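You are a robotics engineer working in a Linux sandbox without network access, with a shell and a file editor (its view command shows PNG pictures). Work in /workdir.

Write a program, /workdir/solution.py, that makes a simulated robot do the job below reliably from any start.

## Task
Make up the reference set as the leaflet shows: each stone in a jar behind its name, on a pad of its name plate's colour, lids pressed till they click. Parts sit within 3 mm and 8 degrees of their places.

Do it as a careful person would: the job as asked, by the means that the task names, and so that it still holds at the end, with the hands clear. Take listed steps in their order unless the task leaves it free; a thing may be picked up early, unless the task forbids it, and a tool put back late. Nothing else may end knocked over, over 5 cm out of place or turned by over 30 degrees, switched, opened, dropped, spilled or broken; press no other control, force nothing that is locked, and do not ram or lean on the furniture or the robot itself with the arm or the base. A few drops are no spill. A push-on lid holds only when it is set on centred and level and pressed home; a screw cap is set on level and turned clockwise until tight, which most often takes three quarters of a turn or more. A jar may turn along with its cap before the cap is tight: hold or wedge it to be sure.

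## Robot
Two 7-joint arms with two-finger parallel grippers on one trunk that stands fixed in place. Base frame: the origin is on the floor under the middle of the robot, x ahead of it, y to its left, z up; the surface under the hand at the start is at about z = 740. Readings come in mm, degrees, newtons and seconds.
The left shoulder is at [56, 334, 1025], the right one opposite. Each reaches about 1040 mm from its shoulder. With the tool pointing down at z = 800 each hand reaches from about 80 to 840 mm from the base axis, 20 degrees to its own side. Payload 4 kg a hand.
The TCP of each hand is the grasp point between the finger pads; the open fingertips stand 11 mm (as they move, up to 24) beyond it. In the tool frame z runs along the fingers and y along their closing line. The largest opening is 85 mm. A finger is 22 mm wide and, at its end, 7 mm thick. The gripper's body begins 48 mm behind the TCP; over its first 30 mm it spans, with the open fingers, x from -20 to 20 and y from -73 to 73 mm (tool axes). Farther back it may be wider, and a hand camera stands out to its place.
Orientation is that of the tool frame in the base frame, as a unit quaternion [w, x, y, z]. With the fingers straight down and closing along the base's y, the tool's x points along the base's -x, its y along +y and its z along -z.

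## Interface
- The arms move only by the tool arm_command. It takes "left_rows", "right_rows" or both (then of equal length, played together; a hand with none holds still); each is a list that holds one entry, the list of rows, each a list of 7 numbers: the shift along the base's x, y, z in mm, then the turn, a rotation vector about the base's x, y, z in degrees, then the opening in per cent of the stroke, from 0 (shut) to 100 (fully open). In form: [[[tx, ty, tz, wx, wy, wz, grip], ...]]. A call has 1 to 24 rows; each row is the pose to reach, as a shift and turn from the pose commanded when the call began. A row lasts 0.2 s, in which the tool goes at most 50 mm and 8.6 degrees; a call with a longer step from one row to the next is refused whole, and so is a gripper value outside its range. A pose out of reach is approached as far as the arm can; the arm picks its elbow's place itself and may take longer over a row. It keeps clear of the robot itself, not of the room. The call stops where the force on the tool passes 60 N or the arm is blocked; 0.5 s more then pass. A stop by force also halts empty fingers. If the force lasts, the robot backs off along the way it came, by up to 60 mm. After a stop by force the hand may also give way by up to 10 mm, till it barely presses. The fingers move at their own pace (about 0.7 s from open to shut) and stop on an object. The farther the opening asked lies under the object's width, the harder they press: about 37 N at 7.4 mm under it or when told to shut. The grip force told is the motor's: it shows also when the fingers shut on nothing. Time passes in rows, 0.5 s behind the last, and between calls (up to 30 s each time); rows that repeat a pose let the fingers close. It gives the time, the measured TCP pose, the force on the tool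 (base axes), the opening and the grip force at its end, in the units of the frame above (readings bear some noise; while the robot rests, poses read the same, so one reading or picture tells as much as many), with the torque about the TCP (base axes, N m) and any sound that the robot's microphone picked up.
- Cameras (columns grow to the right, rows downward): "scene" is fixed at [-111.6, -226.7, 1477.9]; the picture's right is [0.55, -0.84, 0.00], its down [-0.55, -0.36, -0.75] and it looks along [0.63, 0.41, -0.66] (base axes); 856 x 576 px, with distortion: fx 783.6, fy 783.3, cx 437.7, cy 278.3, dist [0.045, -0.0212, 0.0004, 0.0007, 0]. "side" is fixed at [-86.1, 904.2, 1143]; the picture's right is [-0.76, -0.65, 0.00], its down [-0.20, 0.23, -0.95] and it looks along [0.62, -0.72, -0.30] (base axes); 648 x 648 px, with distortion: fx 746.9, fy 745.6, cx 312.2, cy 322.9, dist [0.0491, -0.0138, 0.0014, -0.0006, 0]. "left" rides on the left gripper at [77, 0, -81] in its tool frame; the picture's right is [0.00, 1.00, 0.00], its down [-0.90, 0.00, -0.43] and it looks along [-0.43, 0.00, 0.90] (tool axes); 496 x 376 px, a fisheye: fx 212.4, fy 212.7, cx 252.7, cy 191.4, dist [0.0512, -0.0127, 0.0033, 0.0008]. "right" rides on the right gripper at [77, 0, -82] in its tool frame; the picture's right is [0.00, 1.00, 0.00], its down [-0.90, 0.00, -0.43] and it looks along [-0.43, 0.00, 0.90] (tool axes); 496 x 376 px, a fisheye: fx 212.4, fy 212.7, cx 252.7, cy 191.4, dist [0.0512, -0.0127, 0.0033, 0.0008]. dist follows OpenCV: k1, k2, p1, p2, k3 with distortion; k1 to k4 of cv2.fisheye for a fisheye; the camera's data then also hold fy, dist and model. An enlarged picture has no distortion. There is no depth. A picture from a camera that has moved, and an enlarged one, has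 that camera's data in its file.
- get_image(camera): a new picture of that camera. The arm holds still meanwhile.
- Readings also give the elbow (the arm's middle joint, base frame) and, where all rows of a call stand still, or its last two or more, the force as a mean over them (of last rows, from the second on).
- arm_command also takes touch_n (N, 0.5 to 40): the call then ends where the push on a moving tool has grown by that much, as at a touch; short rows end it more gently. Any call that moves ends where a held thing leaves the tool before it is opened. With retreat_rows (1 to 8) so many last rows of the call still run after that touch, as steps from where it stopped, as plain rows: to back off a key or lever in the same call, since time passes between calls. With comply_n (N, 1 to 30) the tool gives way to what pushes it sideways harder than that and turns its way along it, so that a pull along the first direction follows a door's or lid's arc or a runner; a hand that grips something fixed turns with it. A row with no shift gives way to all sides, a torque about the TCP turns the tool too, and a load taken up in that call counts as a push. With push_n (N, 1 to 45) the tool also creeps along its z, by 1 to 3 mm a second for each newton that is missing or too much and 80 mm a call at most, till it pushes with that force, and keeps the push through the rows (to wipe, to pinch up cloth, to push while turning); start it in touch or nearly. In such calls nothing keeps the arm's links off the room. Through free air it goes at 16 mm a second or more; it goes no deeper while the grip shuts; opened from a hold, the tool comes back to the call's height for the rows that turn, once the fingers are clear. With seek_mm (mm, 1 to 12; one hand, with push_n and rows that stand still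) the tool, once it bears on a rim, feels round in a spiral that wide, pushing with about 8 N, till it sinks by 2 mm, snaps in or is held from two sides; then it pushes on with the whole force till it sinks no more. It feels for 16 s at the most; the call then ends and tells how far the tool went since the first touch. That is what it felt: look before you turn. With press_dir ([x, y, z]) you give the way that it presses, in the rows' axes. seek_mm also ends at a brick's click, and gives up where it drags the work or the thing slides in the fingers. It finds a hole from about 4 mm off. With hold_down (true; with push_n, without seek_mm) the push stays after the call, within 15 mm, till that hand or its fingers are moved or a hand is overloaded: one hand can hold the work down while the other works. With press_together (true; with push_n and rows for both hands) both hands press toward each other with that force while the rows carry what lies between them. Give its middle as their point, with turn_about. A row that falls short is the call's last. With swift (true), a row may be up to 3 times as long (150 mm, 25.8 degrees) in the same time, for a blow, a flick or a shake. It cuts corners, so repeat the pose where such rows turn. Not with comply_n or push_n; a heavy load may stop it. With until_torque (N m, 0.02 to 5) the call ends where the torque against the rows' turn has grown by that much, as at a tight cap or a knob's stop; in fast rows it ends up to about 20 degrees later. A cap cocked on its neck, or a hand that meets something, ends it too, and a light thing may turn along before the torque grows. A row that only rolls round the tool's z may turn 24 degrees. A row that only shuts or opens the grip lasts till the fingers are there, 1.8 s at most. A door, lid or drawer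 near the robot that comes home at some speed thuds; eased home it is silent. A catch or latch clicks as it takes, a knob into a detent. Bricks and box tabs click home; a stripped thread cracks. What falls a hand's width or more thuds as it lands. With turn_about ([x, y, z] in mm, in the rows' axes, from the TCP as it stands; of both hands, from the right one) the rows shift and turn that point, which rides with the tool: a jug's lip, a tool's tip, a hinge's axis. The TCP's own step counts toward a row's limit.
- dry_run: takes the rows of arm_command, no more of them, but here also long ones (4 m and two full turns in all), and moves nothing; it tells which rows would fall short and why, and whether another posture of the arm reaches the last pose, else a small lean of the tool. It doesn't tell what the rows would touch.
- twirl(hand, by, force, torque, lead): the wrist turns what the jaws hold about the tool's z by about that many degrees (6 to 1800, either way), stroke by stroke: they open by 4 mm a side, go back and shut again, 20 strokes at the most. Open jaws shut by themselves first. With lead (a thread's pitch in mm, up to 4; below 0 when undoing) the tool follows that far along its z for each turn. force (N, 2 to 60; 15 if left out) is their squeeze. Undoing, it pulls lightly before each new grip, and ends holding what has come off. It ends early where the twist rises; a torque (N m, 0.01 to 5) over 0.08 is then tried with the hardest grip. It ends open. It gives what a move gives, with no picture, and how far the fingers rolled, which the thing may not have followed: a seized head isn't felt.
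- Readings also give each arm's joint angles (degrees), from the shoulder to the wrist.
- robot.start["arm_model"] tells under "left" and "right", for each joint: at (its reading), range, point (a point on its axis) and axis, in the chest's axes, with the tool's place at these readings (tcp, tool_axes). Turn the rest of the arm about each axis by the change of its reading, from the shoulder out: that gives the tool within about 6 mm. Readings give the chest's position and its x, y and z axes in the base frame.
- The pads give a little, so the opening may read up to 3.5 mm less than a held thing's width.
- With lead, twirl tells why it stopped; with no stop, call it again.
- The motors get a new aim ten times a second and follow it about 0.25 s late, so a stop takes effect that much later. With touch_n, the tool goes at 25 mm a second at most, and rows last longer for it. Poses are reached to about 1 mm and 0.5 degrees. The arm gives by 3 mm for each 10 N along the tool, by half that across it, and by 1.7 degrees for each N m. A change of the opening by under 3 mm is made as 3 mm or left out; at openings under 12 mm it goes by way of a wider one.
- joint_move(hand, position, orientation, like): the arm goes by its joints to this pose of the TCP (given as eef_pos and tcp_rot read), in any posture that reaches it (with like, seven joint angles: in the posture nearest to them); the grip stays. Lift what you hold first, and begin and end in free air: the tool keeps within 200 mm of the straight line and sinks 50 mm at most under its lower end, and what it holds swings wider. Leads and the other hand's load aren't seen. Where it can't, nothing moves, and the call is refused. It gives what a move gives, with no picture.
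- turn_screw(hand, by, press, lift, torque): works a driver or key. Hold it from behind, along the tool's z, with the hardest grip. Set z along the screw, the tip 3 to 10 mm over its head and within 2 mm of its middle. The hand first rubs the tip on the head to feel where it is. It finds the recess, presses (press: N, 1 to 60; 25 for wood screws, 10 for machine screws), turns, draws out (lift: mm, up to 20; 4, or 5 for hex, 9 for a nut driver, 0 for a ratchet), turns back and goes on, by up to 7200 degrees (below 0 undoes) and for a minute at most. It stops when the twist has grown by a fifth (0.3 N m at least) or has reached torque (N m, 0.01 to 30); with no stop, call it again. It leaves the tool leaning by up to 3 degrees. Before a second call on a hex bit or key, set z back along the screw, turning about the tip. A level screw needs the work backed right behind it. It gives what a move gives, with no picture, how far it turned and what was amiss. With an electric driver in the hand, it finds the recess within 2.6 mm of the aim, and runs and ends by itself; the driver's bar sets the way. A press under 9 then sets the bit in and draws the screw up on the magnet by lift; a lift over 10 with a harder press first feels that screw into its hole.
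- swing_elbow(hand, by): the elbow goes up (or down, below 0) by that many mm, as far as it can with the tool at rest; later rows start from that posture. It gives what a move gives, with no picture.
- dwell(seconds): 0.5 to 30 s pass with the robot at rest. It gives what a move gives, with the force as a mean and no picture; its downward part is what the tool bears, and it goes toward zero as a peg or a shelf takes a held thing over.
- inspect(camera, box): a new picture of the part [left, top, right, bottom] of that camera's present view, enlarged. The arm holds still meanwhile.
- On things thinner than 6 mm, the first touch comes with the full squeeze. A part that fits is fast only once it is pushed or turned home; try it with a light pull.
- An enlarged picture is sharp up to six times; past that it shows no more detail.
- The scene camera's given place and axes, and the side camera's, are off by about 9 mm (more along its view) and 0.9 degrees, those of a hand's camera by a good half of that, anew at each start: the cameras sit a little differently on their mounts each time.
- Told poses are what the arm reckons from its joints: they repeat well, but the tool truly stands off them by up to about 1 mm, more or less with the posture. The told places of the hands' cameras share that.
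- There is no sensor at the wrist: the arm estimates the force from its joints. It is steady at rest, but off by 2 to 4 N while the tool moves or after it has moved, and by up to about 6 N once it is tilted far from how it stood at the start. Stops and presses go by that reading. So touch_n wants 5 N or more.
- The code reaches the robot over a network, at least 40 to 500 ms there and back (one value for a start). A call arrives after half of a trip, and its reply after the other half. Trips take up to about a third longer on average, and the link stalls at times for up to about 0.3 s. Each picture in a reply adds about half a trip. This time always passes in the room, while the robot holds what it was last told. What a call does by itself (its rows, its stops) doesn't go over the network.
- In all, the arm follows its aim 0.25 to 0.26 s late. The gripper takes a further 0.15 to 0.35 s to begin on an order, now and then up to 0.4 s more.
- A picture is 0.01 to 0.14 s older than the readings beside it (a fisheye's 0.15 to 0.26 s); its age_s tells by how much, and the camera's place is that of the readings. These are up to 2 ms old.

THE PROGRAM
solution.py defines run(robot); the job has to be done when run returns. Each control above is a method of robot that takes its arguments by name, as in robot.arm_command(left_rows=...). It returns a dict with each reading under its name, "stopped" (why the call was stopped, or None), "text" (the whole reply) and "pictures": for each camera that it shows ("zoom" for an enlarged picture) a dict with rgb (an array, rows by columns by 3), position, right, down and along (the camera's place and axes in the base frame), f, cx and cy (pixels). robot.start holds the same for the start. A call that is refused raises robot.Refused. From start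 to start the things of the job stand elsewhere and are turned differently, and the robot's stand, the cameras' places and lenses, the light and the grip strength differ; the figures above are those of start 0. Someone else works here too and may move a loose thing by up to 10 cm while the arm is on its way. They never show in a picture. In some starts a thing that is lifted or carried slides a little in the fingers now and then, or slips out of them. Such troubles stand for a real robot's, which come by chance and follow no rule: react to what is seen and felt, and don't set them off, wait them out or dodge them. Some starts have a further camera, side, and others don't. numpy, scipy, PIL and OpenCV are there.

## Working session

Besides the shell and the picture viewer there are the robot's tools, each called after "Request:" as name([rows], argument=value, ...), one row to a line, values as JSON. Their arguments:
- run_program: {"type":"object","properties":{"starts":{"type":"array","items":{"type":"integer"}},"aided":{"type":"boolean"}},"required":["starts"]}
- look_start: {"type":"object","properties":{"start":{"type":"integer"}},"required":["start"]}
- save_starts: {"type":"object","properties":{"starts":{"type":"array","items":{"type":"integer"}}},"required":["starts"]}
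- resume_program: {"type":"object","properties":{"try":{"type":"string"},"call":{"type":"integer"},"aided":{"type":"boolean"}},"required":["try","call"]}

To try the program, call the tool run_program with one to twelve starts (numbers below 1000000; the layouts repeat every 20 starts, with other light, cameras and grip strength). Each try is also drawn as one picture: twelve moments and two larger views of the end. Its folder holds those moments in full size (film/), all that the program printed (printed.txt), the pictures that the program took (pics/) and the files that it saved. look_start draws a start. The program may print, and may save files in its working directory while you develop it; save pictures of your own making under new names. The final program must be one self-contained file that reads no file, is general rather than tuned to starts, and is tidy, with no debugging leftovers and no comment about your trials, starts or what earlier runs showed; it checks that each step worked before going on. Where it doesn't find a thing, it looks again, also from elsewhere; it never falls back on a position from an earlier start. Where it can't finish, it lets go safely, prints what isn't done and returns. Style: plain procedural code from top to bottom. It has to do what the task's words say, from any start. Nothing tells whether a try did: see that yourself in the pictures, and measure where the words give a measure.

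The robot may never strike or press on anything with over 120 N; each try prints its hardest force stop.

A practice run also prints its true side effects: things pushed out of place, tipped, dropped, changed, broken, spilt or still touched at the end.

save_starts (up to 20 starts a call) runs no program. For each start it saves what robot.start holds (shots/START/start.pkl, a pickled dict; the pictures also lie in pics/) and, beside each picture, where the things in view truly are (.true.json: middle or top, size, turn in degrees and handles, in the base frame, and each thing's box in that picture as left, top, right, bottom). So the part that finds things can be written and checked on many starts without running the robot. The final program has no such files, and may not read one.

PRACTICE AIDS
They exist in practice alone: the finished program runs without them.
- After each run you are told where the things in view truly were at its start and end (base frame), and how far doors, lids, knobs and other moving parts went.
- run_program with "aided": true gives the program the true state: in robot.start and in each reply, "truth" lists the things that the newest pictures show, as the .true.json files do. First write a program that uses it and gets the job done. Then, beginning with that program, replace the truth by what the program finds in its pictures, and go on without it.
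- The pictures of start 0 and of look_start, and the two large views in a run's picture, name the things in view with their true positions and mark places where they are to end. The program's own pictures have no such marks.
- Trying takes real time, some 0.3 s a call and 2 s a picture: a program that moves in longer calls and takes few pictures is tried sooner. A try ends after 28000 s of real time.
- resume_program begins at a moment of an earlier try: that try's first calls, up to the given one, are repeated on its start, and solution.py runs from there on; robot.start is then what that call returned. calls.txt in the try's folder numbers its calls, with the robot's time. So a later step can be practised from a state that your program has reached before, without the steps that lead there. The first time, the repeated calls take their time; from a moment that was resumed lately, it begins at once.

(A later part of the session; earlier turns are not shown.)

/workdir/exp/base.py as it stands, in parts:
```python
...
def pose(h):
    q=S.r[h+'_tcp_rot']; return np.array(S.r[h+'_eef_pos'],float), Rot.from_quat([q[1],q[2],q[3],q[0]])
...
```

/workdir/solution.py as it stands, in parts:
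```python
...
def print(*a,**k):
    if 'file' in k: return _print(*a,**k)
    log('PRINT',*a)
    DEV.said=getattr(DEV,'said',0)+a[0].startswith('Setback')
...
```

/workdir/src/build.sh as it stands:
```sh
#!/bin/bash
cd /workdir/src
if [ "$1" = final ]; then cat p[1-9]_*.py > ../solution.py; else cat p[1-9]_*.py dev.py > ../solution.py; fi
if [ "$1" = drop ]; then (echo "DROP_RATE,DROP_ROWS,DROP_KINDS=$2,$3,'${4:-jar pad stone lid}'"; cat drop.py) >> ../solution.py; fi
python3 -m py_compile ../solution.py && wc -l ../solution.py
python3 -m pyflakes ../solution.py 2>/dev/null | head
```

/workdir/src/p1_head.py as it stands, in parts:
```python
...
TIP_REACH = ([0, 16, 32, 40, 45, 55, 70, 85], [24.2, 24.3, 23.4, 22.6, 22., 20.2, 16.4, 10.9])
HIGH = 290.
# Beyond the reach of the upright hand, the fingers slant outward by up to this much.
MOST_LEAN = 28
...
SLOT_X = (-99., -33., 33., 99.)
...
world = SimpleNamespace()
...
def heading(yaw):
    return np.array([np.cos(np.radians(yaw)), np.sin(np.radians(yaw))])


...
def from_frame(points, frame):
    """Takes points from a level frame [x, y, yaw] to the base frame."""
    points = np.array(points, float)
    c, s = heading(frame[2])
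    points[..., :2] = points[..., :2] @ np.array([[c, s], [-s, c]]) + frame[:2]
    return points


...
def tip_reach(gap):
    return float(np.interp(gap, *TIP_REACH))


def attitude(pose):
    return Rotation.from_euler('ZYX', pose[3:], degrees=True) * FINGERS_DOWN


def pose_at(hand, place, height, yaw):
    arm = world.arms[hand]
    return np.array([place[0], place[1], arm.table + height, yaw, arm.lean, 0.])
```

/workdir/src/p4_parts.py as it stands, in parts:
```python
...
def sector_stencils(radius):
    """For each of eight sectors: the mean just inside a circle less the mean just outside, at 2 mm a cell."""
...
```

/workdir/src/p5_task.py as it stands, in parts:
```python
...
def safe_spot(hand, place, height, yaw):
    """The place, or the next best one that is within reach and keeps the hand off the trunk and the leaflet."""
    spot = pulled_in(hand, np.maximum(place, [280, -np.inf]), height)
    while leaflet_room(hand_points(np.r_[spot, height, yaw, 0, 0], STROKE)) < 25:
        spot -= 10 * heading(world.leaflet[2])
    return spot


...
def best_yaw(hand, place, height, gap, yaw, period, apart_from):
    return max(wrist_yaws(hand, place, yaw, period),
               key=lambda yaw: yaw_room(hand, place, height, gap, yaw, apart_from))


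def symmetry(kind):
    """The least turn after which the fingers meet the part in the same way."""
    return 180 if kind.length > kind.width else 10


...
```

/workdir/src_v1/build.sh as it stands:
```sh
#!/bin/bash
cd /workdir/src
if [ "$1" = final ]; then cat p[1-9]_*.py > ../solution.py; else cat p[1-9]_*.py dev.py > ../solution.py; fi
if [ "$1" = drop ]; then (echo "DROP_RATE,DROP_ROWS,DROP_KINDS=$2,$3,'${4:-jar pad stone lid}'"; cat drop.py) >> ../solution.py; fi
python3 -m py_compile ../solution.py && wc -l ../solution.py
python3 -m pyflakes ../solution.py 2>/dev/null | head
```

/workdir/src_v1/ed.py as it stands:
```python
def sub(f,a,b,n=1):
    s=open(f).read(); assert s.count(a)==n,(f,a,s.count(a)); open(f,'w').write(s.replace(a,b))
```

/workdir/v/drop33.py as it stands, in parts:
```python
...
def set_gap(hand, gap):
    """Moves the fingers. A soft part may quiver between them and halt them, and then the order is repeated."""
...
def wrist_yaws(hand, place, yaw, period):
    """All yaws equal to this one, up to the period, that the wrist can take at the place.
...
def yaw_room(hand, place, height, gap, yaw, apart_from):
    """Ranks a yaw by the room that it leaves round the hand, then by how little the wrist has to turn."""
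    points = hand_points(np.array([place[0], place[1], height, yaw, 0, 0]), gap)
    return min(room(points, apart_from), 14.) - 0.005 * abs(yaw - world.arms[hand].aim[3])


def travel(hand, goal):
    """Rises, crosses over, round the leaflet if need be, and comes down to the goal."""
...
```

```bash
cd /workdir/src; sed -n 1,400p p5_task.py
```

```text
# ---------------------------------------------------------------- looking round

def scan(hand):
    """A picture of all the table that the camera shows steeply from where the hand is."""
    pose, height = world.arms[hand].pose, height_of(hand) + EYE_ABOVE
    return look(hand, np.r_[pose[:2] + (0.13 * height - EYE_BEHIND) * heading(pose[3]), 12], 0.52 * height)


def safe_spot(hand, place, height, yaw):
    """The place, or the next best one that is within reach and keeps the hand off the trunk and the leaflet."""
    spot = pulled_in(hand, np.maximum(place, [280, -np.inf]), height)
    while leaflet_room(hand_points(np.r_[spot, height, yaw, 0, 0], STROKE)) < 25:
        spot -= 10 * heading(world.leaflet[2])
    return spot


def hover(hand, place, height, yaw=None):
    """Brings the camera over the place, with the wrist near this yaw where reach and leaflet allow."""
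    wanted = world.arms[hand].aim[3] if yaw is None else yaw
    choices = []
    for yaw in wrist_yaws(hand, place, wanted, 15):
        ideal = place[:2] + EYE_BEHIND * heading(yaw)
        spot = safe_spot(hand, ideal, height, yaw)
        choices.append((distance(spot, ideal) + 0.15 * abs(wrap(yaw - wanted)), *spot, yaw))
    _, x, y, yaw = min(choices)
    travel(hand, pose_at(hand, (x, y), height, yaw))


def nearest_hand(place):
    return min(HANDS, key=lambda hand: distance(place, SHOULDER[hand]))


def note_parts(view):
    """Brings the list of loose parts up to date. A clear one is easily missed, so it stays till it is in doubt."""
    found, kept = find_parts(view), []
    for part in world.parts:
        same = [new for new in found if distance(new.place, part.place) < 15]
        if same and (same[0].name == part.name or {part.name, same[0].name} == CLEAR):
            found = [new for new in found if new is not same[0]]
            part.place = same[0].place
            if not part.checked and 'jar' not in world.missing:
                part.name = same[0].name
            kept.append(part)
        elif not same and (part.name in CLEAR and not part.doubts or not plain_view(view, np.r_[part.place, 10])):
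            kept.append(part)
    world.parts = kept + found


def look_round(hand, place):
    take_turn(hand)
    hover(hand, place, 210)
    note_parts(scan(hand))


def survey():
    """Pictures of the whole table from high up; each round takes them from other places than the last."""
    wide, turn = ((0, 0), (1, 180), (-1, 0), (0, 180))[world.surveys % 4]
    world.surveys += 1
    views = []
    for hand, (outer, inner) in (('right', (-250, -10)), ('left', (480, 230))):
        take_turn(hand)
        outer, near, far = outer + SIDE[hand] * 70 * wide, 470 - 0.5 * turn, 645 - 0.5 * turn
        for place in ((near, outer), (far, outer), (far, inner), (near, inner)):
            place = pulled_in(hand, np.array(place), HIGH)
            travel(hand, pose_at(hand, place, HIGH, easy_yaw(hand, place) + SIDE[hand] * turn))
            views.append(scan(hand))
        colours = []
        for view in views[-4:]:
            grid = level_grid(camera_of(view)[1], 200, 4, 0)
            colours.append(sample(view.colour, project(view, grid))[clear_of_hand(view, grid)])
        if world.arms[hand].table_colour is None:
            world.arms[hand].table_colour = np.median(np.vstack(colours), 0)
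    return views


def find_holder(hand, around):
    """Looks for the holder round a place, from two sides if need be; tells if it is there."""
    take_turn(hand)
    for turn in (0, 120):
        hover(hand, around, 230, world.arms[hand].aim[3] + turn)
        fit = search_holder(scan(hand), around, 120, range(0, 360, 3))
        if fit.plates >= 3:
            world.holder = fit.holder
            return True
    return False


def holder_in_place(hand, slot):
    """Measures the holder's frame again, round the slot; tells if it is still where it was."""
    view = look(hand, np.r_[slot_place(slot), HOLDER_SIZE[2]], 95)
    fit = fit_holder(view, world.holder, world.arms[hand].mount, (4, 2, 1))
    shift = distance(from_frame([SLOT_X[slot], POCKET_Y], fit.holder), slot_place(slot))
    if fit.plates == 0:
        return (np.abs(misfit(fit.match, world.holder, world.arms[hand].mount)) < 1.2).sum() > 70
    if shift < 2.5 * fit.plates:
        world.holder = fit.holder
    return shift < 2.5 * fit.plates


def follow_holder(hand):
    if not find_holder(hand, world.holder):
        raise Setback('the holder is not in sight')


# ---------------------------------------------------------------- getting ready

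def begin(robot):
    world.robot, world.readings, world.arms = robot, dict(robot.start), {}
    for hand in HANDS:
        pose, picture = measured_pose(hand, 0), robot.start['pictures'][hand]
        axes = axes_of(picture)
        world.arms[hand] = SimpleNamespace(aim=pose.copy(), pose=pose, grip=100., lean=0, cramped=False, held=None, table=740.,
                                           table_colour=None, lens=picture, mount=np.zeros(6), calibrated=False,
                                           eye=axes @ (picture['position'] - pose[:3]),
                                           eye_axes=attitude(pose).inv().apply(axes))
    world.holder = world.leaflet = world.chart = None
    world.parts, world.missing, world.layers, world.surveys, world.clicked = [], set(), [0] * 4, 0, False


def calibrate(hand):
    """Finds how the camera sits on the hand by looking at the holder from all sides, near and far."""
    take_turn(hand)
    views = []
    for turn, height, *offset in ((20, 200, 10, 50), (20, 120, 25, -30), (100, 120, 100, 30), (100, 200, 10, -60),
                                  (180, 200, 140, -50), (180, 120, 100, 30), (260, 120, 25, -30), (260, 200, 120, 60)):
        yaw = azimuth(hand, world.holder) + SIDE[hand] * turn
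        travel(hand, pose_at(hand, safe_spot(hand, from_frame(offset, [*world.holder[:2], yaw]), height, yaw), height, yaw))
        views.append(look(hand, np.r_[world.holder[:2], HOLDER_SIZE[2]], 140 if height > 150 else 110))
    return fit_mount(hand, views)


def feel_height(hand):
    """Touches the holder's top to learn the table's height as this arm reckons it."""
    arm = world.arms[hand]
    spot = min((from_frame([x, 34], world.holder) for x in (-66, 0, 66)),
               key=lambda spot: distance(spot, SHOULDER[hand]))
    if not reaches(hand, spot):
        return
    top = HOLDER_SIZE[2] + tip_reach(0)
    arm.grip = 0.
    travel(hand, pose_at(hand, spot, top + 20, best_yaw(hand, spot, top, 0, world.holder[2], 180, 0)))
    short = lower(hand, at_height(hand, top - 12))
    rise = height_of(hand) - top
    arm.grip = 100.
    go(hand, at_height(hand, 90))
    if short > 1.5 and abs(rise) > 2:
        arm.table += rise
        arm.mount[:3] += arm.eye_axes @ [0, 0, -rise]


def get_ready():
    """Finds the leaflet and the holder, calibrates both cameras and lists the loose parts."""
    views = []
    for hand in HANDS:
        park(hand)
    for _ in range(4):
        views += survey()
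        chart = map_table(views)
        world.leaflet = find_leaflet(chart)
        if world.leaflet is None:
            continue
        weight = blurred((chart.holder & ~behind_leaflet(chart.grid)).astype(np.float32), 12)
        around = chart.grid[weight == weight.max()][0]
        if find_holder(nearest_hand(around), around):
            break
    else:
        raise Setback('the leaflet or the holder is not in sight')
    for hand in sorted(HANDS, key=lambda hand: distance(world.holder, SHOULDER[hand])):
        for _ in range(3):
            if calibrate(hand):
                break
            follow_holder(hand)
        else:
            raise Setback(f'the {hand} camera could not be calibrated')
        feel_height(hand)
    world.chart = map_table(views)
    for view in views:
        note_parts(view)


# ---------------------------------------------------------------- picking up and putting down

def best_yaw(hand, place, height, gap, yaw, period, apart_from):
    return max(wrist_yaws(hand, place, yaw, period),
               key=lambda yaw: yaw_room(hand, place, height, gap, yaw, apart_from))


def symmetry(kind):
    """The least turn after which the fingers meet the part in the same way."""
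    return 180 if kind.length > kind.width else 10


def measure(view, kind, place, base, least=0.225):
    """The level frame of such a part near the place, with its underside at that height; None if there is none."""
    if kind.family == 'stone':
        frame, error = fit_stone(view, kind, place, base)
        return frame if error < 0.5 and distance(frame, place) < 14 else None
    centre, score = fit_rings(view, RINGS[kind.family], place, base, 9, 0.3)
    return np.r_[centre, 0] if score > least else None


def measure_seated(view, kind, slot):
    """The level frame of such a part in the slot; None if there is none, or if it doesn't lie flat."""
    place = slot_place(slot)
    if kind.family == 'stone':
        frame, error = fit_stone(view, kind, place, kind.seat)
        return frame if error < 0.13 and distance(frame, place) < 6 else None
    centre, score = fit_rings(view, SEATED_RINGS[kind.family], place, kind.seat, 4, 0.3)
    grid = level_grid(place, 30, 1, kind.seat + kind.height)
    away, light = np.linalg.norm(grid[..., :2] - place, axis=2), sample(view.light, project(view, grid))
    shade = np.median(light[away < 15]) - np.median(light[np.abs(away - 27) < 2])
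    return np.r_[centre, 0] if score > 0.35 and shade * kind.shade >= 0.4 * kind.shade ** 2 else None


def look_at(hand, kind, place, base):
    return look(hand, np.r_[place[:2], base + kind.height / 2], kind.length / 2 + 14)


def examine(hand, part):
    """Gives a loose part a close look, and notes what it is and just how it stands."""
    name = part.name
    view = look_at(hand, KINDS[name], part.place, 0)
    if name in CLEAR:
        part.name = max(CLEAR, key=lambda name: fit_rings(view, RINGS[name], part.place, 0, 9, 0.3)[1])
    frame = measure(view, KINDS[part.name], part.place, 0)
    if frame is None:
        part.name = name
        part.doubts += 1
        look_round(hand, part.place)
        raise Setback(f'the {name} is not where it was seen')
    part.place, part.yaw, part.checked = frame[:2], frame[2], True


def holding(hand):
    arm = world.arms[hand]
    return reading(hand, 'finger_force') > 0.6 and reading(hand, 'finger_gap') > STROKE * arm.grip / 100 - 1.5


def new_hold(hand, name, base, width):
    """The part's underside is `below` the TCP and its middle at `offset`; it touched down `early` the last time."""
    return SimpleNamespace(name=name, below=height_of(hand) - base, width=width, offset=np.zeros(2), early=0.)


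def shut_on(hand, name, widths, most):
    """Shuts the fingers on a part, for each of these widths in turn till they hold something no wider than most."""
    kind, opening = KINDS[name], reading(hand, 'finger_gap')
    for width in widths:
        gaps = [set_gap(hand, width - squeeze) for squeeze in kind.squeezes + kind.squeezes[-1:]]
        if holding(hand):
            break
    if not holding(hand) or gaps[-1] > most or abs(gaps[-1] - gaps[-2]) > 1.3:
        set_gap(hand, opening)
        raise Setback(f'the fingers did not get a steady hold of the {name}')


def grip(hand, name, frame, base):
    """Comes down round a part that stands at this frame and height, and shuts the fingers on it."""
    arm, kind = world.arms[hand], KINDS[name]
    yaw = arm.aim[3] + (wrap(frame[2] - arm.aim[3], 180) if symmetry(kind) == 180 else 0)
    tips = base + tip_reach(kind.width)
    go(hand, pose_at(hand, frame, tips + kind.height + 8, yaw))
    if lower(hand, pose_at(hand, frame, tips + kind.hold, yaw)) > 3:
        raise Setback(f'the fingers met something on their way down to the {name}')
    shut_on(hand, name, [kind.width], kind.width + 2.5)
    arm.held = new_hold(hand, name, base, kind.width)
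    arm.held.offset[0] = into_frame(frame[:2], arm.pose[[0, 1, 3]])[0]


def grab(hand, part, base, tips):
    """Takes hold of a part however it lies, wherever there is room for the fingers with their tips at this height."""
    arm, kind = world.arms[hand], KINDS[part.name]
    gap, height = kind.length + kind.margin, tips + tip_reach(kind.width)

    def fitness(way):
        yaw, shift = way
        return (yaw_room(hand, part.place + shift * heading(yaw), height, gap, yaw, part) - 0.8 * abs(shift)
                + 1.5 * heading(2 * (yaw - part.yaw))[0] * (symmetry(kind) == 180))

    yaw, shift = max(product(wrist_yaws(hand, part.place, 0, 10), (0, -3, 3, -6, 6)), key=fitness)
    place, height = part.place + (shift + 0.3 * arm.lean) * heading(yaw), height + 0.05 * arm.lean
    arm.grip = 100 * gap / STROKE
    part.doubts += 1
    travel(hand, pose_at(hand, place, max(height + kind.length, 90), yaw))
    if lower(hand, pose_at(hand, place, height, yaw)) > kind.height - kind.hold:
        raise Setback(f'the fingers met something on their way down to the {part.name}')
    shut_on(hand, part.name, (kind.width, kind.height), np.hypot(kind.length, kind.height) + 2)
    arm.held = new_hold(hand, part.name, base, reading(hand, 'finger_gap'))
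    forget(part)


def forget(part):
    world.parts = [other for other in world.parts if other is not part]


def grip_yaw(hand, part, period):
    """The best yaw for gripping a part on the table, and the room that it leaves round the hand."""
    kind = KINDS[part.name]
    grip_at = hand, part.place, kind.hold + tip_reach(kind.width), kind.width + kind.margin
    yaw = best_yaw(*grip_at, part.yaw, period, part)
    return yaw, yaw_room(*grip_at, yaw, part)


def sight(hand, part):
    """Makes sure from above that a part is still where it was seen."""
    take_turn(hand)
    kind = KINDS[part.name]
    world.arms[hand].grip = 100 * (kind.width + kind.margin) / STROKE
    hover(hand, part.place, 210, grip_yaw(hand, part, 10)[0])
    note_parts(scan(hand))
    if not any(other is part for other in world.parts):
        raise Setback(f'the {part.name} is not where it was seen')


def approach(hand, part, name):
    """Brings the open fingers over an upright part, turned for gripping it; tells if there is room for them."""
    arm, (yaw, _) = world.arms[hand], grip_yaw(hand, part, 10)
    for _ in range(3):
        travel(hand, pose_at(hand, part.place, 90, yaw))
        examine(hand, part)
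        if part.name != name:
            raise Setback(f'what looked like a {name} is a {part.name}')
        yaw, leeway = grip_yaw(hand, part, symmetry(KINDS[name]))
        if distance(part.place, arm.pose) < 4 and abs(yaw - arm.aim[3]) < 12:
            break
    return leeway > 1


def carry(hand, place, yaw):
    """Takes the held part over a place, with its underside a little above all that stands on the table."""
    arm = world.arms[hand]
    height = 12 + arm.held.below + max(HOLDER_SIZE[2], *(stack_top(slot) for slot in range(4)))
    go(hand, at_height(hand, max(height, height_of(hand))))
    travel(hand, pose_at(hand, place, height, yaw))
    if not holding(hand):
        raise Setback(f'the {arm.held.name} is no longer in the hand')


def let_go(hand):
    arm = world.arms[hand]
    set_gap(hand, arm.held.width + 8)
    arm.held, arm.lean = None, 0
    go(hand, at_height(hand, max(105, height_of(hand))))


def spots_for(hands):
    """Places well within the table's edges that these hands reach."""
    inland = cv2.blur(world.chart.table.astype(np.float32), (25, 25)) > 0.95
    spots = [spot for spot in world.chart.grid[::4, ::4][inland[::4, ::4]]
             if all(distance(spot, SHOULDER[hand]) < reach_at(130) for hand in hands)]
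    if not spots:
        raise Setback('there is no free place on the table')
    return np.array(spots)


def free_spot(near, hands):
    """The nearest place on the table with room all round that these hands reach."""
    return min(spots_for(hands), key=lambda spot: distance(spot, near) - 20 * min(room(spot[None]), 60)
               - 20 * min(leaflet_room(spot[None]), 120))[:2]


def touch_down(hand, spot, yaw):
    """Lowers the held part onto the table. If it touches equally early at two places, it merely hangs askew."""
    held = world.arms[hand].held
    carry(hand, spot, yaw)
    go(hand, at_height(hand, held.below + 27))
    before, held.early = held.early, lower(hand, at_height(hand, held.below - 0.5))
    if held.early > 10.5 and abs(held.early - before) > 1.5:
        look_round(hand, spot)
        raise Setback(f'something is in the way of the {held.name}')


def put_down(hand, spot):
    """Sets the held part on the table."""
    held = world.arms[hand].held
    touch_down(hand, spot, best_yaw(hand, spot, held.below, held.width + 8, 0, 10, None))
    let_go(hand)
    world.parts.append(new_part(held.name, spot))
    world.parts[-1].checked = True


# ---------------------------------------------------------------- setting a fallen part upright

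def enough_of(name):
    wanted = sum(step[slot] == name for slot in range(4) for step in STEPS[world.layers[slot]:])
    return sum(part.name == name and not part.doubts for part in world.parts) >= wanted


def clear_holder(name, slot, least):
    """Looks for a stray part on the holder and moves it to the table; tells if there was one."""
    hand, views = nearest_hand(world.holder), []
    take_turn(hand)
    for along in (-100, 0, 100):
        hover(hand, from_frame([along, 0], world.holder), 190)
        views.append(look(hand, np.r_[from_frame([along / 2, 0], world.holder), HOLDER_SIZE[2]], 150))
    middle = find_stray(views, name, slot, least)
    if middle is None:
        return False
    hand = min(hands_for(middle) or HANDS, key=parked)
```

```bash
cd /workdir/src; sed -n 400,710p p5_task.py; cat dev.py; cat ../ev.sh
```

```text
    hand = min(hands_for(middle) or HANDS, key=parked)
    on_jar = any(distance(middle, slot_place(other)) < 24 and world.layers[other] for other in range(4))
    tips = max(JAR_TOP + 1 if on_jar else HOLDER_SIZE[2] + 2, middle[2] - 8)
    take_turn(hand)
    grab(hand, new_part(name, middle), max(HOLDER_SIZE[2], tips - 0.8 * KINDS[name].height), tips)
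    put_down(hand, free_spot(middle, HANDS))
    return True


def search_for(name, slot):
    """While the table holds too few of these parts, searches holder and table for the one that got away."""
    for least in (0.65, 0.55):
        if enough_of(name) or clear_holder(name, slot, least):
            return
        for view in survey():
            note_parts(view)


def quarters_off(hand, part, name):
    """By how many quarter turns a part is off standing upright, judged from two sides."""
    kind, (yaw, _), views = KINDS[name], grip_yaw(hand, part, 10), []
    for turn in (90, 0):
        travel(hand, pose_at(hand, part.place, 90, best_yaw(hand, part.place, 90, STROKE, yaw + turn, 180, part)))
        views.append(look_at(hand, kind, part.place, 0))

    def score(rings):
        return np.mean([fit_rings(view, rings, part.place, 0, 9, 0.3)[1] for view in views])

    if kind.family == 'stone':
        frames, errors = zip(*(fit_stone(view, kind, part.place, 0) for view in views))
        if max(errors) == np.inf:
            return 0
        part.place, part.yaw = frames[1][:2], frames[1][2]
        return 2 if max(errors) > 0.12 else 0
    upright, upturned = max(score(RINGS[kind.family]), score(RINGS['lid'])), score(UPTURNED_RINGS[kind.family])
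    if upright > 0.34 or upright > max(0.225, upturned):
        return 0
    part.name = name
    return 2 if upturned > 0.28 else 1


def pinch_pose(hand, spot, height, pitch):
    """The pose, side on to the shoulder, in which the fingers pinch a point at this height over the spot."""
    arm = world.arms[hand]
    pose = np.array([*spot[:2], arm.table + height, azimuth(hand, spot) + 90 * SIDE[hand], pitch, 0])
    aside, back = KINDS[arm.held.name].pinch
    pose[:3] -= attitude(pose).apply([aside, 0, tip_reach(arm.held.width) - back])
    return pose


def turning_spot(hand):
    """A place before the shoulder with a clear lane across it, for the hand to swing low and draw back in."""
    spots = spots_for([hand])

    def fitness(spot):
        lane = spot + np.outer(np.arange(-150, 151, 30), [*heading(azimuth(hand, spot) + 90 * SIDE[hand]), 0])
        return (3 * min(room(lane), 60) + 3 * min(leaflet_room(lane), 100)
                - np.linalg.norm(spots - lane[-1], axis=1).min() - 0.25 * distance(spot, SHOULDER[hand] + [450, 0]))

    return max(spots, key=fitness)[:2]


def turn_over(hand, quarters):
    """Turns the held part by quarter turns, with a new grip for each. A stone is pinched by its ends, turned once,
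    and let go while the hand draws back, so that it tips onto its flat side."""
    arm, spot = world.arms[hand], turning_spot(hand)
    held, kind = arm.held, KINDS[arm.held.name]
    stone, yaw = kind.family == 'stone', pinch_pose(hand, spot, 0, 0)[3]
    crosswise = stone or held.width < kind.height + 3
    touch_down(hand, spot, yaw + 90 * SIDE[hand] * crosswise)
    held.width = kind.length
    for left in range(1 if stone else quarters, 0, -1):
        set_gap(hand, kind.length + (kind.margin if crosswise else 7))
        height = 9 if stone or left == 2 else kind.width / 2
        go(hand, pinch_pose(hand, spot, height + 10, kind.swing[0]))
        lower(hand, pinch_pose(hand, spot, height, kind.swing[0]))
        shut_on(hand, held.name, [kind.width], kind.length + 4)
        for pitch in kind.swing:
            go(hand, pinch_pose(hand, spot, 38, pitch))
        lower(hand, pinch_pose(hand, spot, 12 + kind.pinch[0], kind.swing[1]))
    if stone:
        poses = [arm.aim + np.r_[shift * heading(yaw), 0, 0, 0, 0] for shift in (30, 70, 110, 150)]
        command(hand, poses, [arm.grip, 60., 60., 60.])
    let_go(hand)
    look_round(hand, spot)


# ---------------------------------------------------------------- building up the set

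def check_hold(hand):
    """Measures where a jar or lid lies between the fingers; they hide too much of the smaller parts for that."""
    arm = world.arms[hand]
    kind, base, tool = KINDS[arm.held.name], height_of(hand) - arm.held.below, arm.pose[[0, 1, 3]]
    if arm.held.name in CLEAR:
        frame = measure(look_at(hand, kind, tool, base), kind, tool, base, 0.14)
        if frame is None:
            world.missing.add(arm.held.name)
            raise Setback(f'the {arm.held.name} no longer lies level between the fingers')
        arm.held.offset = into_frame(frame[:2], tool)


def slot_yaw(hand, kind, slot):
    """The yaw for working in a slot: with room for the fingers, and the name plates in the camera's sight."""
    place, height = slot_place(slot), kind.seat + kind.hold + tip_reach(kind.width)
    in_sight = world.holder[2] + 90 - 40 * np.sign(SLOT_X[slot])
    return max(wrist_yaws(hand, place, world.holder[2], symmetry(kind)),
               key=lambda yaw: yaw_room(hand, place, height, kind.width + 8, yaw, slot) + 4 * heading(yaw - in_sight)[0])


def seat(hand, slot):
    """Lowers the held part into its slot and lets go once it is down."""
    arm = world.arms[hand]
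    held, kind = arm.held, KINDS[arm.held.name]
    for _ in range(3):
        if not reaches(hand, slot_place(slot)):
            break
        carry(hand, slot_place(slot), slot_yaw(hand, kind, slot))
        if not holder_in_place(hand, slot):
            follow_holder(hand)
            continue
        check_hold(hand)
        yaw = arm.aim[3] + wrap(world.holder[2] - arm.aim[3], symmetry(kind))
        place = from_frame(-held.offset, [*slot_place(slot), yaw])
        go(hand, pose_at(hand, place, kind.rim + 4 + held.below, yaw))
        short = lower(hand, pose_at(hand, place, kind.release + held.below, yaw))
        if 4.5 < short < kind.rim - kind.release + 2 and holding(hand) and held.name in CLEAR:
            command(hand, [arm.aim] * 2, push_n=8, seek_mm=3)
            short = lower(hand, at_height(hand, kind.release + held.below))
        if not holding(hand) or short <= 4.5 and holder_in_place(hand, slot):
            let_go(hand)
            return
    raise Setback(f'the {held.name} would not go into its place')


def see_seated(hand, name, slot):
    """The frame of the part in its slot, seen from straight above; None if it isn't there."""
    kind = KINDS[name]
    for turn in (0, 90):
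        hover(hand, slot_place(slot), 105, world.arms[hand].aim[3] + turn)
        if not holder_in_place(hand, slot):
            follow_holder(hand)
            continue
        frame = measure_seated(look_at(hand, kind, slot_place(slot), kind.seat), kind, slot)
        if frame is not None:
            return frame
    return None


def sits_right(name, frame, slot):
    askew = abs(wrap(frame[2] - world.holder[2], 180)) if symmetry(KINDS[name]) == 180 else 0
    return distance(frame, slot_place(slot)) < 2.2 and askew < 5


def press_lid(hand, slot):
    """Presses on the middle of the lid with shut fingers, harder and harder, till it clicks."""
    arm, place = world.arms[hand], slot_place(slot)
    top = KINDS['lid'].seat + KINDS['lid'].height + tip_reach(0)
    set_gap(hand, 0)
    travel(hand, pose_at(hand, place, top + 12, best_yaw(hand, place, top, 0, 0, 10, slot)))
    short = lower(hand, at_height(hand, top - 3.5))
    for force in (20, 30, 38, 45):
        if world.clicked or not 1.2 < short < 8:
            break
        command(hand, [arm.aim] * 5, push_n=force)
    go(hand, at_height(hand, 105))
    return world.clicked


def take_out(hand, name, frame, slot):
    """Grips a part again that sits badly in its slot."""
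    arm, kind = world.arms[hand], KINDS[name]
    set_gap(hand, kind.width + 8)
    base = kind.release if kind.family == 'pad' else kind.seat
    yaw = best_yaw(hand, frame, base + kind.hold + tip_reach(kind.width), kind.width + 8, frame[2], symmetry(kind), slot)
    travel(hand, pose_at(hand, frame, 105, yaw))
    grip(hand, name, frame, base)
    arm.held.below += base - kind.seat


def hands_for(*places):
    return [hand for hand in HANDS if all(reaches(hand, place) for place in places)]


def choose_part(name, slot):
    """The most promising part of this name; those that only one hand reaches go first, to where it reaches."""
    def candidates():
        return [part for part in world.parts if reaches(nearest_hand(part.place), part.place, MOST_LEAN - 3)
                and (part.name == name or {part.name, name} == CLEAR and not part.checked)]

    if not any(part.name == name and not part.doubts for part in candidates()):
        for view in survey():
            note_parts(view)
    parts = candidates()
    if not parts:
        raise Setback(f'no {name} is in sight and in reach')
    return min(parts, key=lambda part: (part.doubts, part.name != name, not hands_for(part.place, slot_place(slot)),
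                                        len(hands_for(part.place)), distance(part.place, slot_place(slot))))


def fetch(name, slot):
    """Picks up a part with a hand that reaches the slot. One that is out of that hand's reach, or hemmed in,
    is first moved to a free place, and one that has fallen over is set upright."""
    for _ in range(4):
        part = choose_part(name, slot)
        hands = hands_for(part.place, slot_place(slot))
        hand = min(hands, key=parked) if hands else nearest_hand(part.place)
        spot = free_spot(part.place, HANDS)
        if not hands:
            look_round(hand, spot)
        sight(hand, part)
        world.arms[hand].lean = lean_for(hand, part.place)
        quarters = quarters_off(hand, part, name) if name in world.missing else 0
        if not quarters and approach(hand, part, name) and hands:
            grip(hand, name, np.r_[part.place, part.yaw], 0)
            forget(part)
            return hand
        grab(hand, part, 0, KINDS[name].hold)
        if quarters and not world.arms[hand].lean:
            turn_over(hand, quarters)
        else:
            put_down(hand, free_spot(spot, HANDS))
    raise Setback(f'the {name} could not be brought to hand')


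def put_in(step, slot):
    """Fits a part in its slot and makes sure of it. One that got away may have fallen into place by itself,
    or against a stone; so the stone is then looked at again before its lid goes on."""
    name, hand, frame = STEPS[step][slot], min(hands_for(slot_place(slot)) or HANDS, key=parked), None
    world.layers[slot] = min(world.layers[slot], step)
    if name in world.missing:
        take_turn(hand)
        frame = see_seated(hand, name, slot)
        if frame is None:
            search_for(name, slot)
    if frame is None and name == 'lid' and world.missing:
        world.missing.add(STEPS[step - 1][slot])
        put_in(step - 1, slot)
    world.clicked = False
    if frame is None:
        hand = fetch(name, slot)
        seat(hand, slot)
        frame = see_seated(hand, name, slot)
    for _ in range(4):
        if frame is None:
            break
        if press_lid(hand, slot) if name == 'lid' else sits_right(name, frame, slot):
            world.layers[slot] = step + 1
            return
        take_out(hand, name, frame, slot)
        seat(hand, slot)
        frame = see_seated(hand, name, slot)
    world.missing.add(name)
    look_round(hand, slot_place(slot))
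    raise Setback(f'the {name} is not in its place')


def recover():
    """After a setback: sets down what a hand still holds, backs off and looks at where it happened."""
    for hand in HANDS:
        arm = world.arms[hand]
        place, arm.lean = arm.pose[:2].copy(), arm.lean if arm.held else 0
        if arm.held:
            set_gap(hand, STROKE * arm.grip / 100)
            if holding(hand):
                put_down(hand, free_spot(place, [hand]))
                continue
            world.missing.add(arm.held.name)
            let_go(hand)
        elif height_of(hand) < 85:
            go(hand, at_height(hand, 105))
        else:
            continue
        if world.chart:
            look_round(hand, place)


def persevere(tries, job, *arguments):
    """Tries a job again after each setback; tells if it got done."""
    for _ in range(tries):
        try:
            recover()
            job(*arguments)
            return True
        except (Setback, world.robot.Refused) as setback:
            print(f'Setback: {setback}')
    return False


def withdraw():
    for hand in HANDS:
        world.arms[hand].grip = 100.
        park(hand)


def run(robot):
    begin(robot)
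    if persevere(2, get_ready):
        for step in range(len(STEPS)):
            if not all([persevere(14, put_in, step, slot) for slot in range(4)]):
                break
    persevere(3, withdraw)
    for slot, layers in enumerate(world.layers):
        missing = ', '.join(step[slot] for step in STEPS[layers:])
        print(f'{STEPS[2][slot].upper()}:', f'not done, lacks {missing}' if missing else 'done')


# ================= dev wrapper
import pickle, time, sys, traceback
np.set_printoptions(suppress=True,linewidth=300,precision=2)
LOG=open('log.txt','w')
def log(*a): print(round(world.readings['time'],1),f'#{DEV.calls}',*a,file=LOG,flush=True)
DEV=SimpleNamespace(n=0,truth=[],J={h:[] for h in HANDS},calls=0,t0=time.process_time())
NAMES={'jar':'gem jar','white pad':'jar pad','black pad':'jar pad','lid':'jar lid'}
def tr(name,c,r=60):
    L=[t for t in DEV.truth if NAMES.get(name,name) in t['name'] and distance(t['centre'],c)<r]
    if not L: return None
    t=min(L,key=lambda t:distance(t['centre'],c)); return t['centre'],t['yaw'],t['tilt']
class Proxy:
    def __init__(s,r): s.r=r; s.start=r.start; s.Refused=r.Refused
    def __getattr__(s,n):
        def f(**k):
            DEV.calls+=1
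            rep=getattr(s.r,n)(**k)
            if n=='inspect': DEV.truth=rep.get('truth') or []; DEV.pic=rep['pictures']['zoom']
            for a in HANDS:
                if a+'_joint angles' in rep: DEV.J[a].append(rep[a+'_joint angles'])
            if n=='joint_move': log('joint move',k['hand'],rep[k['hand']+'_joint angles'],rep.get('stopped'))
            if 'seek_mm' in k: log('   SEEK',[l[:90] for l in rep['text'].split('\n') if 'first touch' in l])
            h=[l for l in rep['text'].split('\n') if l.startswith('heard')]
            if h: log('  ',h)
            if rep.get('stopped') and 'touch_n' not in k: log('   stopped',rep['stopped'][:110])
            return rep
        return f
def state(): return dict(missing=set(world.missing),chart=world.chart and np.packbits(world.chart.table),holder=world.holder,leaflet=world.leaflet,layers=list(world.layers),parts=[dict(vars(p)) for p in world.parts],arms={h:{k:v for k,v in vars(a).items() if k!='lens'} for h,a in world.arms.items()})
_look=look
def look(hand,centre,radius):
    v=_look(hand,centre,radius); DEV.n+=1
    f=sys._getframe(1); tag=f.f_code.co_name
    if tag in('look_at','scan'): tag=f.f_back.f_code.co_name
    p=dict(DEV.pic); p['rgb']=cv2.imencode('.png',p['rgb'])[1]
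    pickle.dump(dict(pic=p,hand=hand,truth=DEV.truth,centre=centre,radius=radius,state=state(),call=DEV.calls),open(f'v{DEV.n:03d}_{tag}.pkl','wb'))
    if tag in('look_round','see_seated') and world.missing: log('    truth',[(t['name'][:9],t['centre'],t['tilt']) for t in DEV.truth if any(NAMES.get(m,m) in t['name'] for m in world.missing) and distance(t['centre'],centre)<150])
    odd=[(t['name'],t['centre'],t['tilt']) for t in DEV.truth if t['tilt']>3]
    if odd and odd!=getattr(DEV,'odd',None): log('   TILTED',odd); DEV.odd=odd
    return v
def wrapf(name,before=None,after=None):
    f=globals()[name]
    def g(*a,**k):
        if before: before(*a,**k)
        r=f(*a,**k)
        if after: after(r,*a,**k)
        return r
    globals()[name]=g
def st(h): return f"h{height_of(h):.1f} gap {reading(h,'finger_gap')}/{reading(h,'finger_force')} F{reading(h,'ft_force')}"
def plist(): return ' '.join(f"{p.name[:3]}{p.place.round().astype(int).tolist()}{'?'*p.doubts}".replace(' ','') for p in sorted(world.parts,key=lambda p:p.name))
wrapf('put_in',lambda n,s:log('==',STEPS[n][s],s))
wrapf('sight',lambda h,p:log(' pick',h,p.name,p.place,p.doubts))
wrapf('grab',lambda h,p,b,t:log(' GRAB',h,p.name,p.place,b,t),lambda r,h,p,b,t:log(' grabbed',st(h)))
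wrapf('turn_over',lambda h,q:log(' TURN',h,q))
wrapf('turning_spot',None,lambda r,h:log(' spot',h,r))
wrapf('quarters_off',None,lambda r,h,p,n:log(f' QUARTERS v{DEV.n}',r,n,tr(n,p.place,20)))
wrapf('find_stray',None,lambda r,v,n,s,l:log(f' STRAY v{DEV.n}',n,r if r is None else (r,into_frame(r,world.holder),tr(n,r,30))))
wrapf('put_down',lambda h,p:log(' put_down',h,p))
wrapf('take_out',lambda h,n,f,s:log(' TAKE OUT',f))
wrapf('survey',lambda:log('survey',world.surveys))
wrapf('find_holder',None,lambda r,h,a:log('find_holder',h,a,r,world.holder,tr('holder',a,500)))
wrapf('calibrate',None,lambda r,h:log('calibrate',h,r,world.arms[h].mount,world.holder))
wrapf('feel_height',None,lambda r,h:log('table',h,round(world.arms[h].table,2)))
wrapf('get_ready',None,lambda r:log('ready',world.leaflet,len(world.parts),plist()))
wrapf('grip',None,lambda r,h,n,f,b:log(' grip',st(h),world.arms[h].held.offset))
wrapf('lower',None,lambda r,h,g:log(f'   lower short {r:.1f}',st(h)))
wrapf('check_hold',None,lambda r,h:log(' hold',world.arms[h].held.offset,st(h)))
wrapf('measure',None,lambda r,v,k,p,b,l=0:log(f'   measure v{DEV.n}',r if r is None else (r-[*p[:2],0]),f'score {DEV.score:.2f}',(lambda t:t and (np.array(t[0])-[*p[:2],740+b+k.height/2],t[1],t[2]))(tr([n for n in KINDS if KINDS[n] is k][0],p))))
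wrapf('measure_seated',None,lambda r,v,k,s:log(f'   seated v{DEV.n}',r if r is None else (r-[*slot_place(s),0]),f'score {DEV.score:.2f}',(lambda t:t and (np.array(t[0])-[*slot_place(s),740+k.seat+k.height/2],t[1],t[2]))(tr([n for n in KINDS if KINDS[n] is k][0],slot_place(s)))))
wrapf('fit_rings',None,lambda r,*a:setattr(DEV,'score',r[1]))
wrapf('fit_stone',None,lambda r,*a:setattr(DEV,'score',r[1]))
wrapf('fit_holder',None,lambda r,v,h,*a:setattr(DEV,'hf',(r.plates,r.holder-h)))
wrapf('holder_in_place',None,lambda r,h,s:log(f'   holder v{DEV.n}',r,*DEV.hf))
wrapf('recover',lambda:any(a.held or height_of(h)<85 for h,a in world.arms.items()) and log(' recover',*[(h,a.pose,a.held and a.held.name) for h,a in world.arms.items() if not parked(h)]))
wrapf('press_lid',None,lambda r,h,s:log(' pressed',r))
wrapf('look_round',None,lambda r,h,p:log(f' look_round v{DEV.n}',p,plist()))
_print=print
def print(*a,**k):
    if 'file' in k: return _print(*a,**k)
    log('PRINT',*a)
    DEV.said=getattr(DEV,'said',0)+a[0].startswith('Setback')
_run=run
def run(robot):
    try: _run(Proxy(robot))
    except Exception:
        log('CRASH',traceback.format_exc()); raise
    _print(world.layers,'setbacks',DEV.said)
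    log('joints',*[(np.min(DEV.J[h],0),np.max(DEV.J[h],0)) for h in HANDS])
    log('end cpu',round(time.process_time()-DEV.t0))
_go=go
def go(hand,goal):
    try: _go(hand,goal)
    except Setback:
        log('   GO FAILED',hand,goal,world.arms[hand].pose,reading(hand,'joint angles'),[l[:200] for l in world.readings['text'].split('\n') if not l.startswith(('left_','right_','chest','time'))]); raise
def restore(robot,f):
    begin(Proxy(robot) if 'left' in robot.start.get('pictures',{}) and 'right' in robot.start['pictures'] else Lensed(robot))
    s=pickle.load(open(f,'rb'))['state']
    world.missing=set(s.get('missing',()))
    world.holder,world.leaflet,world.layers=s['holder'],s['leaflet'],s['layers']; world.parts=[SimpleNamespace(**p) for p in s['parts']]
    for h in HANDS: vars(world.arms[h]).update(s['arms'][h])
    if s.get('chart') is not None: world.chart=SimpleNamespace(grid=level_grid((600,100),700,4,0),table=np.unpackbits(s['chart'])[:351*351].reshape(351,351)>0)
def Lensed(robot):
    p=Proxy(robot); r=robot.dwell(seconds=.5); p.start=dict(r); p.start['pictures']={h:robot.get_image(camera=h)['pictures'][h] for h in HANDS}; return p
#!/bin/bash
for d in /workdir/runs/$1_start${4:-*}; do echo "#### ${d##*/} $(grep -h 'end cpu' $d/log.txt | cut -d' ' -f1,2)"; grep -E "CRASH|Error|calibrate.*False|Setback|LANDED|STRAY|QUARTERS v[0-9]* [12]|QUARTERS.* [1-9][0-9]+\)|GRAB|JOINT|SEEK|thud|TAKE|survey [1-9]|not done|holder v.*False|pressed False|passed its" $d/log.txt | grep -v "injected drop" | sed 's/^[0-9.]* //; s/PRINT Setback//; s/array//g; s/np.float64//g; s/\.0\b//g; s/\.[0-9][0-9]*//g; s/  */ /g; s/the //g' | cut -c1-${2:-110} | awk '{k=$0; sub(/^[^ ]* /,"",k); if(k==p){n++}else{print}; p=k}' | head -${3:-14}; done
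```

```bash
cd /workdir/src; cp -r /workdir/src /workdir/src_v2; awk 'length>120{print FILENAME": "FNR": "length": "$0}' p[1-5]_*.py; ./build.sh final; python3 - <<'E'
import re,ast
s=open('/workdir/solution.py').read()
t=ast.parse(s)
names=[n.name for n in t.body if isinstance(n,(ast.FunctionDef,ast.ClassDef))]
for n in t.body:
    if isinstance(n,ast.Assign):
        for x in ast.walk(n.targets[0]):
            if isinstance(x,ast.Name): names.append(x.id)
for n in names:
    c=len(re.findall(r'\b'+n+r'\b',s))
    if c<2: print('unused',n)
E
cat ed.py
```

```text
p1_head.py: 73: 122:     """The tint is the part's log ratios of red and blue to green, its shade the log brightness; both less the table's."""
p4_parts.py: 93: 128:     return np.sort([cv2.filter2D(image.astype(np.float32), -1, stencil) for stencil in sector_stencils(radius)], 0)[1:4].mean(0)
p4_parts.py: 172: 121:     """The middle of such a part that lies on the holder other than in a slot where it belongs; None if there is none."""
p4_parts.py: 206: 121:             feet.append((len(foot), np.ptp(foot), *from_frame([front, foot.min() + np.ptp(foot) / 2], [0, 0, yaw]), yaw))
p5_task.py: 114: 127:         world.arms[hand] = SimpleNamespace(aim=pose.copy(), pose=pose, grip=100., lean=0, cramped=False, held=None, table=740.,
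p5_task.py: 129: 124:         travel(hand, pose_at(hand, safe_spot(hand, from_frame(offset, [*world.holder[:2], yaw]), height, yaw), height, yaw))
p5_task.py: 506: 121:                key=lambda yaw: yaw_room(hand, place, height, kind.width + 8, yaw, slot) + 4 * heading(yaw - in_sight)[0])
p5_task.py: 573: 121:     yaw = best_yaw(hand, frame, base + kind.hold + tip_reach(kind.width), kind.width + 8, frame[2], symmetry(kind), slot)
1524 ../solution.py
unused run
def sub(f,a,b,n=1):
    s=open(f).read(); assert s.count(a)==n,(f,a,s.count(a)); open(f,'w').write(s.replace(a,b))
```

```bash
cd /workdir/src; python3 - <<'E'
from ed import sub
sub('p1_head.py','''"""The tint is the part's log ratios of red and blue to green, its shade the log brightness; both less the table's."""''','''"""Tint is the log ratios of red and blue to green, and shade the log brightness; both less the table's."""''')
sub('p4_parts.py','''    return np.sort([cv2.filter2D(image.astype(np.float32), -1, stencil) for stencil in sector_stencils(radius)], 0)[1:4].mean(0)
''','''    sectors = [cv2.filter2D(image.astype(np.float32), -1, stencil) for stencil in sector_stencils(radius)]
    return np.sort(sectors, 0)[1:4].mean(0)
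''')
sub('p4_parts.py','''"""The middle of such a part that lies on the holder other than in a slot where it belongs; None if there is none."""''','''"""The middle of such a part that lies on the holder, but not in a slot of its own; None if there is none."""''')
sub('p4_parts.py','''            feet.append((len(foot), np.ptp(foot), *from_frame([front, foot.min() + np.ptp(foot) / 2], [0, 0, yaw]), yaw))
''','''            middle = from_frame([front, foot.min() + np.ptp(foot) / 2], [0, 0, yaw])
            feet.append((len(foot), np.ptp(foot), *middle, yaw))
''')
sub('p5_task.py','''        world.arms[hand] = SimpleNamespace(aim=pose.copy(), pose=pose, grip=100., lean=0, cramped=False, held=None, table=740.,
                                           table_colour=None, lens=picture, mount=np.zeros(6), calibrated=False,
                                           eye=axes @ (picture['position'] - pose[:3]),
                                           eye_axes=attitude(pose).inv().apply(axes))
''','''        world.arms[hand] = SimpleNamespace(
            aim=pose.copy(), pose=pose, grip=100., lean=0, cramped=False, held=None, table=TABLE_HEIGHT,
            table_colour=None, lens=picture, mount=np.zeros(6), calibrated=False,
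            eye=axes @ (picture['position'] - pose[:3]), eye_axes=attitude(pose).inv().apply(axes))
''')
sub('p1_head.py','''HIGH = 290.
''','''# The table's nominal height, which each arm corrects by touch, and the height over it that clears everything.
TABLE_HEIGHT, HIGH = 740., 290.
''')
sub('p5_task.py','''        travel(hand, pose_at(hand, safe_spot(hand, from_frame(offset, [*world.holder[:2], yaw]), height, yaw), height, yaw))
''','''        spot = safe_spot(hand, from_frame(offset, [*world.holder[:2], yaw]), height, yaw)
        travel(hand, pose_at(hand, spot, height, yaw))
''')
sub('p5_task.py','''    in_sight = world.holder[2] + 90 - 40 * np.sign(SLOT_X[slot])
    return max(wrist_yaws(hand, place, world.holder[2], symmetry(kind)),
               key=lambda yaw: yaw_room(hand, place, height, kind.width + 8, yaw, slot) + 4 * heading(yaw - in_sight)[0])
''','''    gap, in_sight = kind.width + 8, world.holder[2] + 90 - 40 * np.sign(SLOT_X[slot])
    return max(wrist_yaws(hand, place, world.holder[2], symmetry(kind)),
               key=lambda yaw: yaw_room(hand, place, height, gap, yaw, slot) + 4 * heading(yaw - in_sight)[0])
''')
sub('p5_task.py','''    set_gap(hand, kind.width + 8)
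    base = kind.release if kind.family == 'pad' else kind.seat
    yaw = best_yaw(hand, frame, base + kind.hold + tip_reach(kind.width), kind.width + 8, frame[2], symmetry(kind), slot)
''','''    base, gap = kind.release if kind.family == 'pad' else kind.seat, kind.width + 8
    set_gap(hand, gap)
    yaw = best_yaw(hand, frame, base + kind.hold + tip_reach(kind.width), gap, frame[2], symmetry(kind), slot)
''')
sub('p5_task.py','''    """Tries a job again after each setback; tells if it got done."""''','''    """Tries a job again after each setback, refused call or failed fit; tells if it got done."""''')
sub('p5_task.py','''except (Setback, world.robot.Refused) as setback''','''except (Setback, world.robot.Refused, ValueError) as setback''')
E
awk 'length>120{print FILENAME": "FNR": "length": "$0}' p[1-5]_*.py; ./build.sh
```

```text
1632 ../solution.py
```

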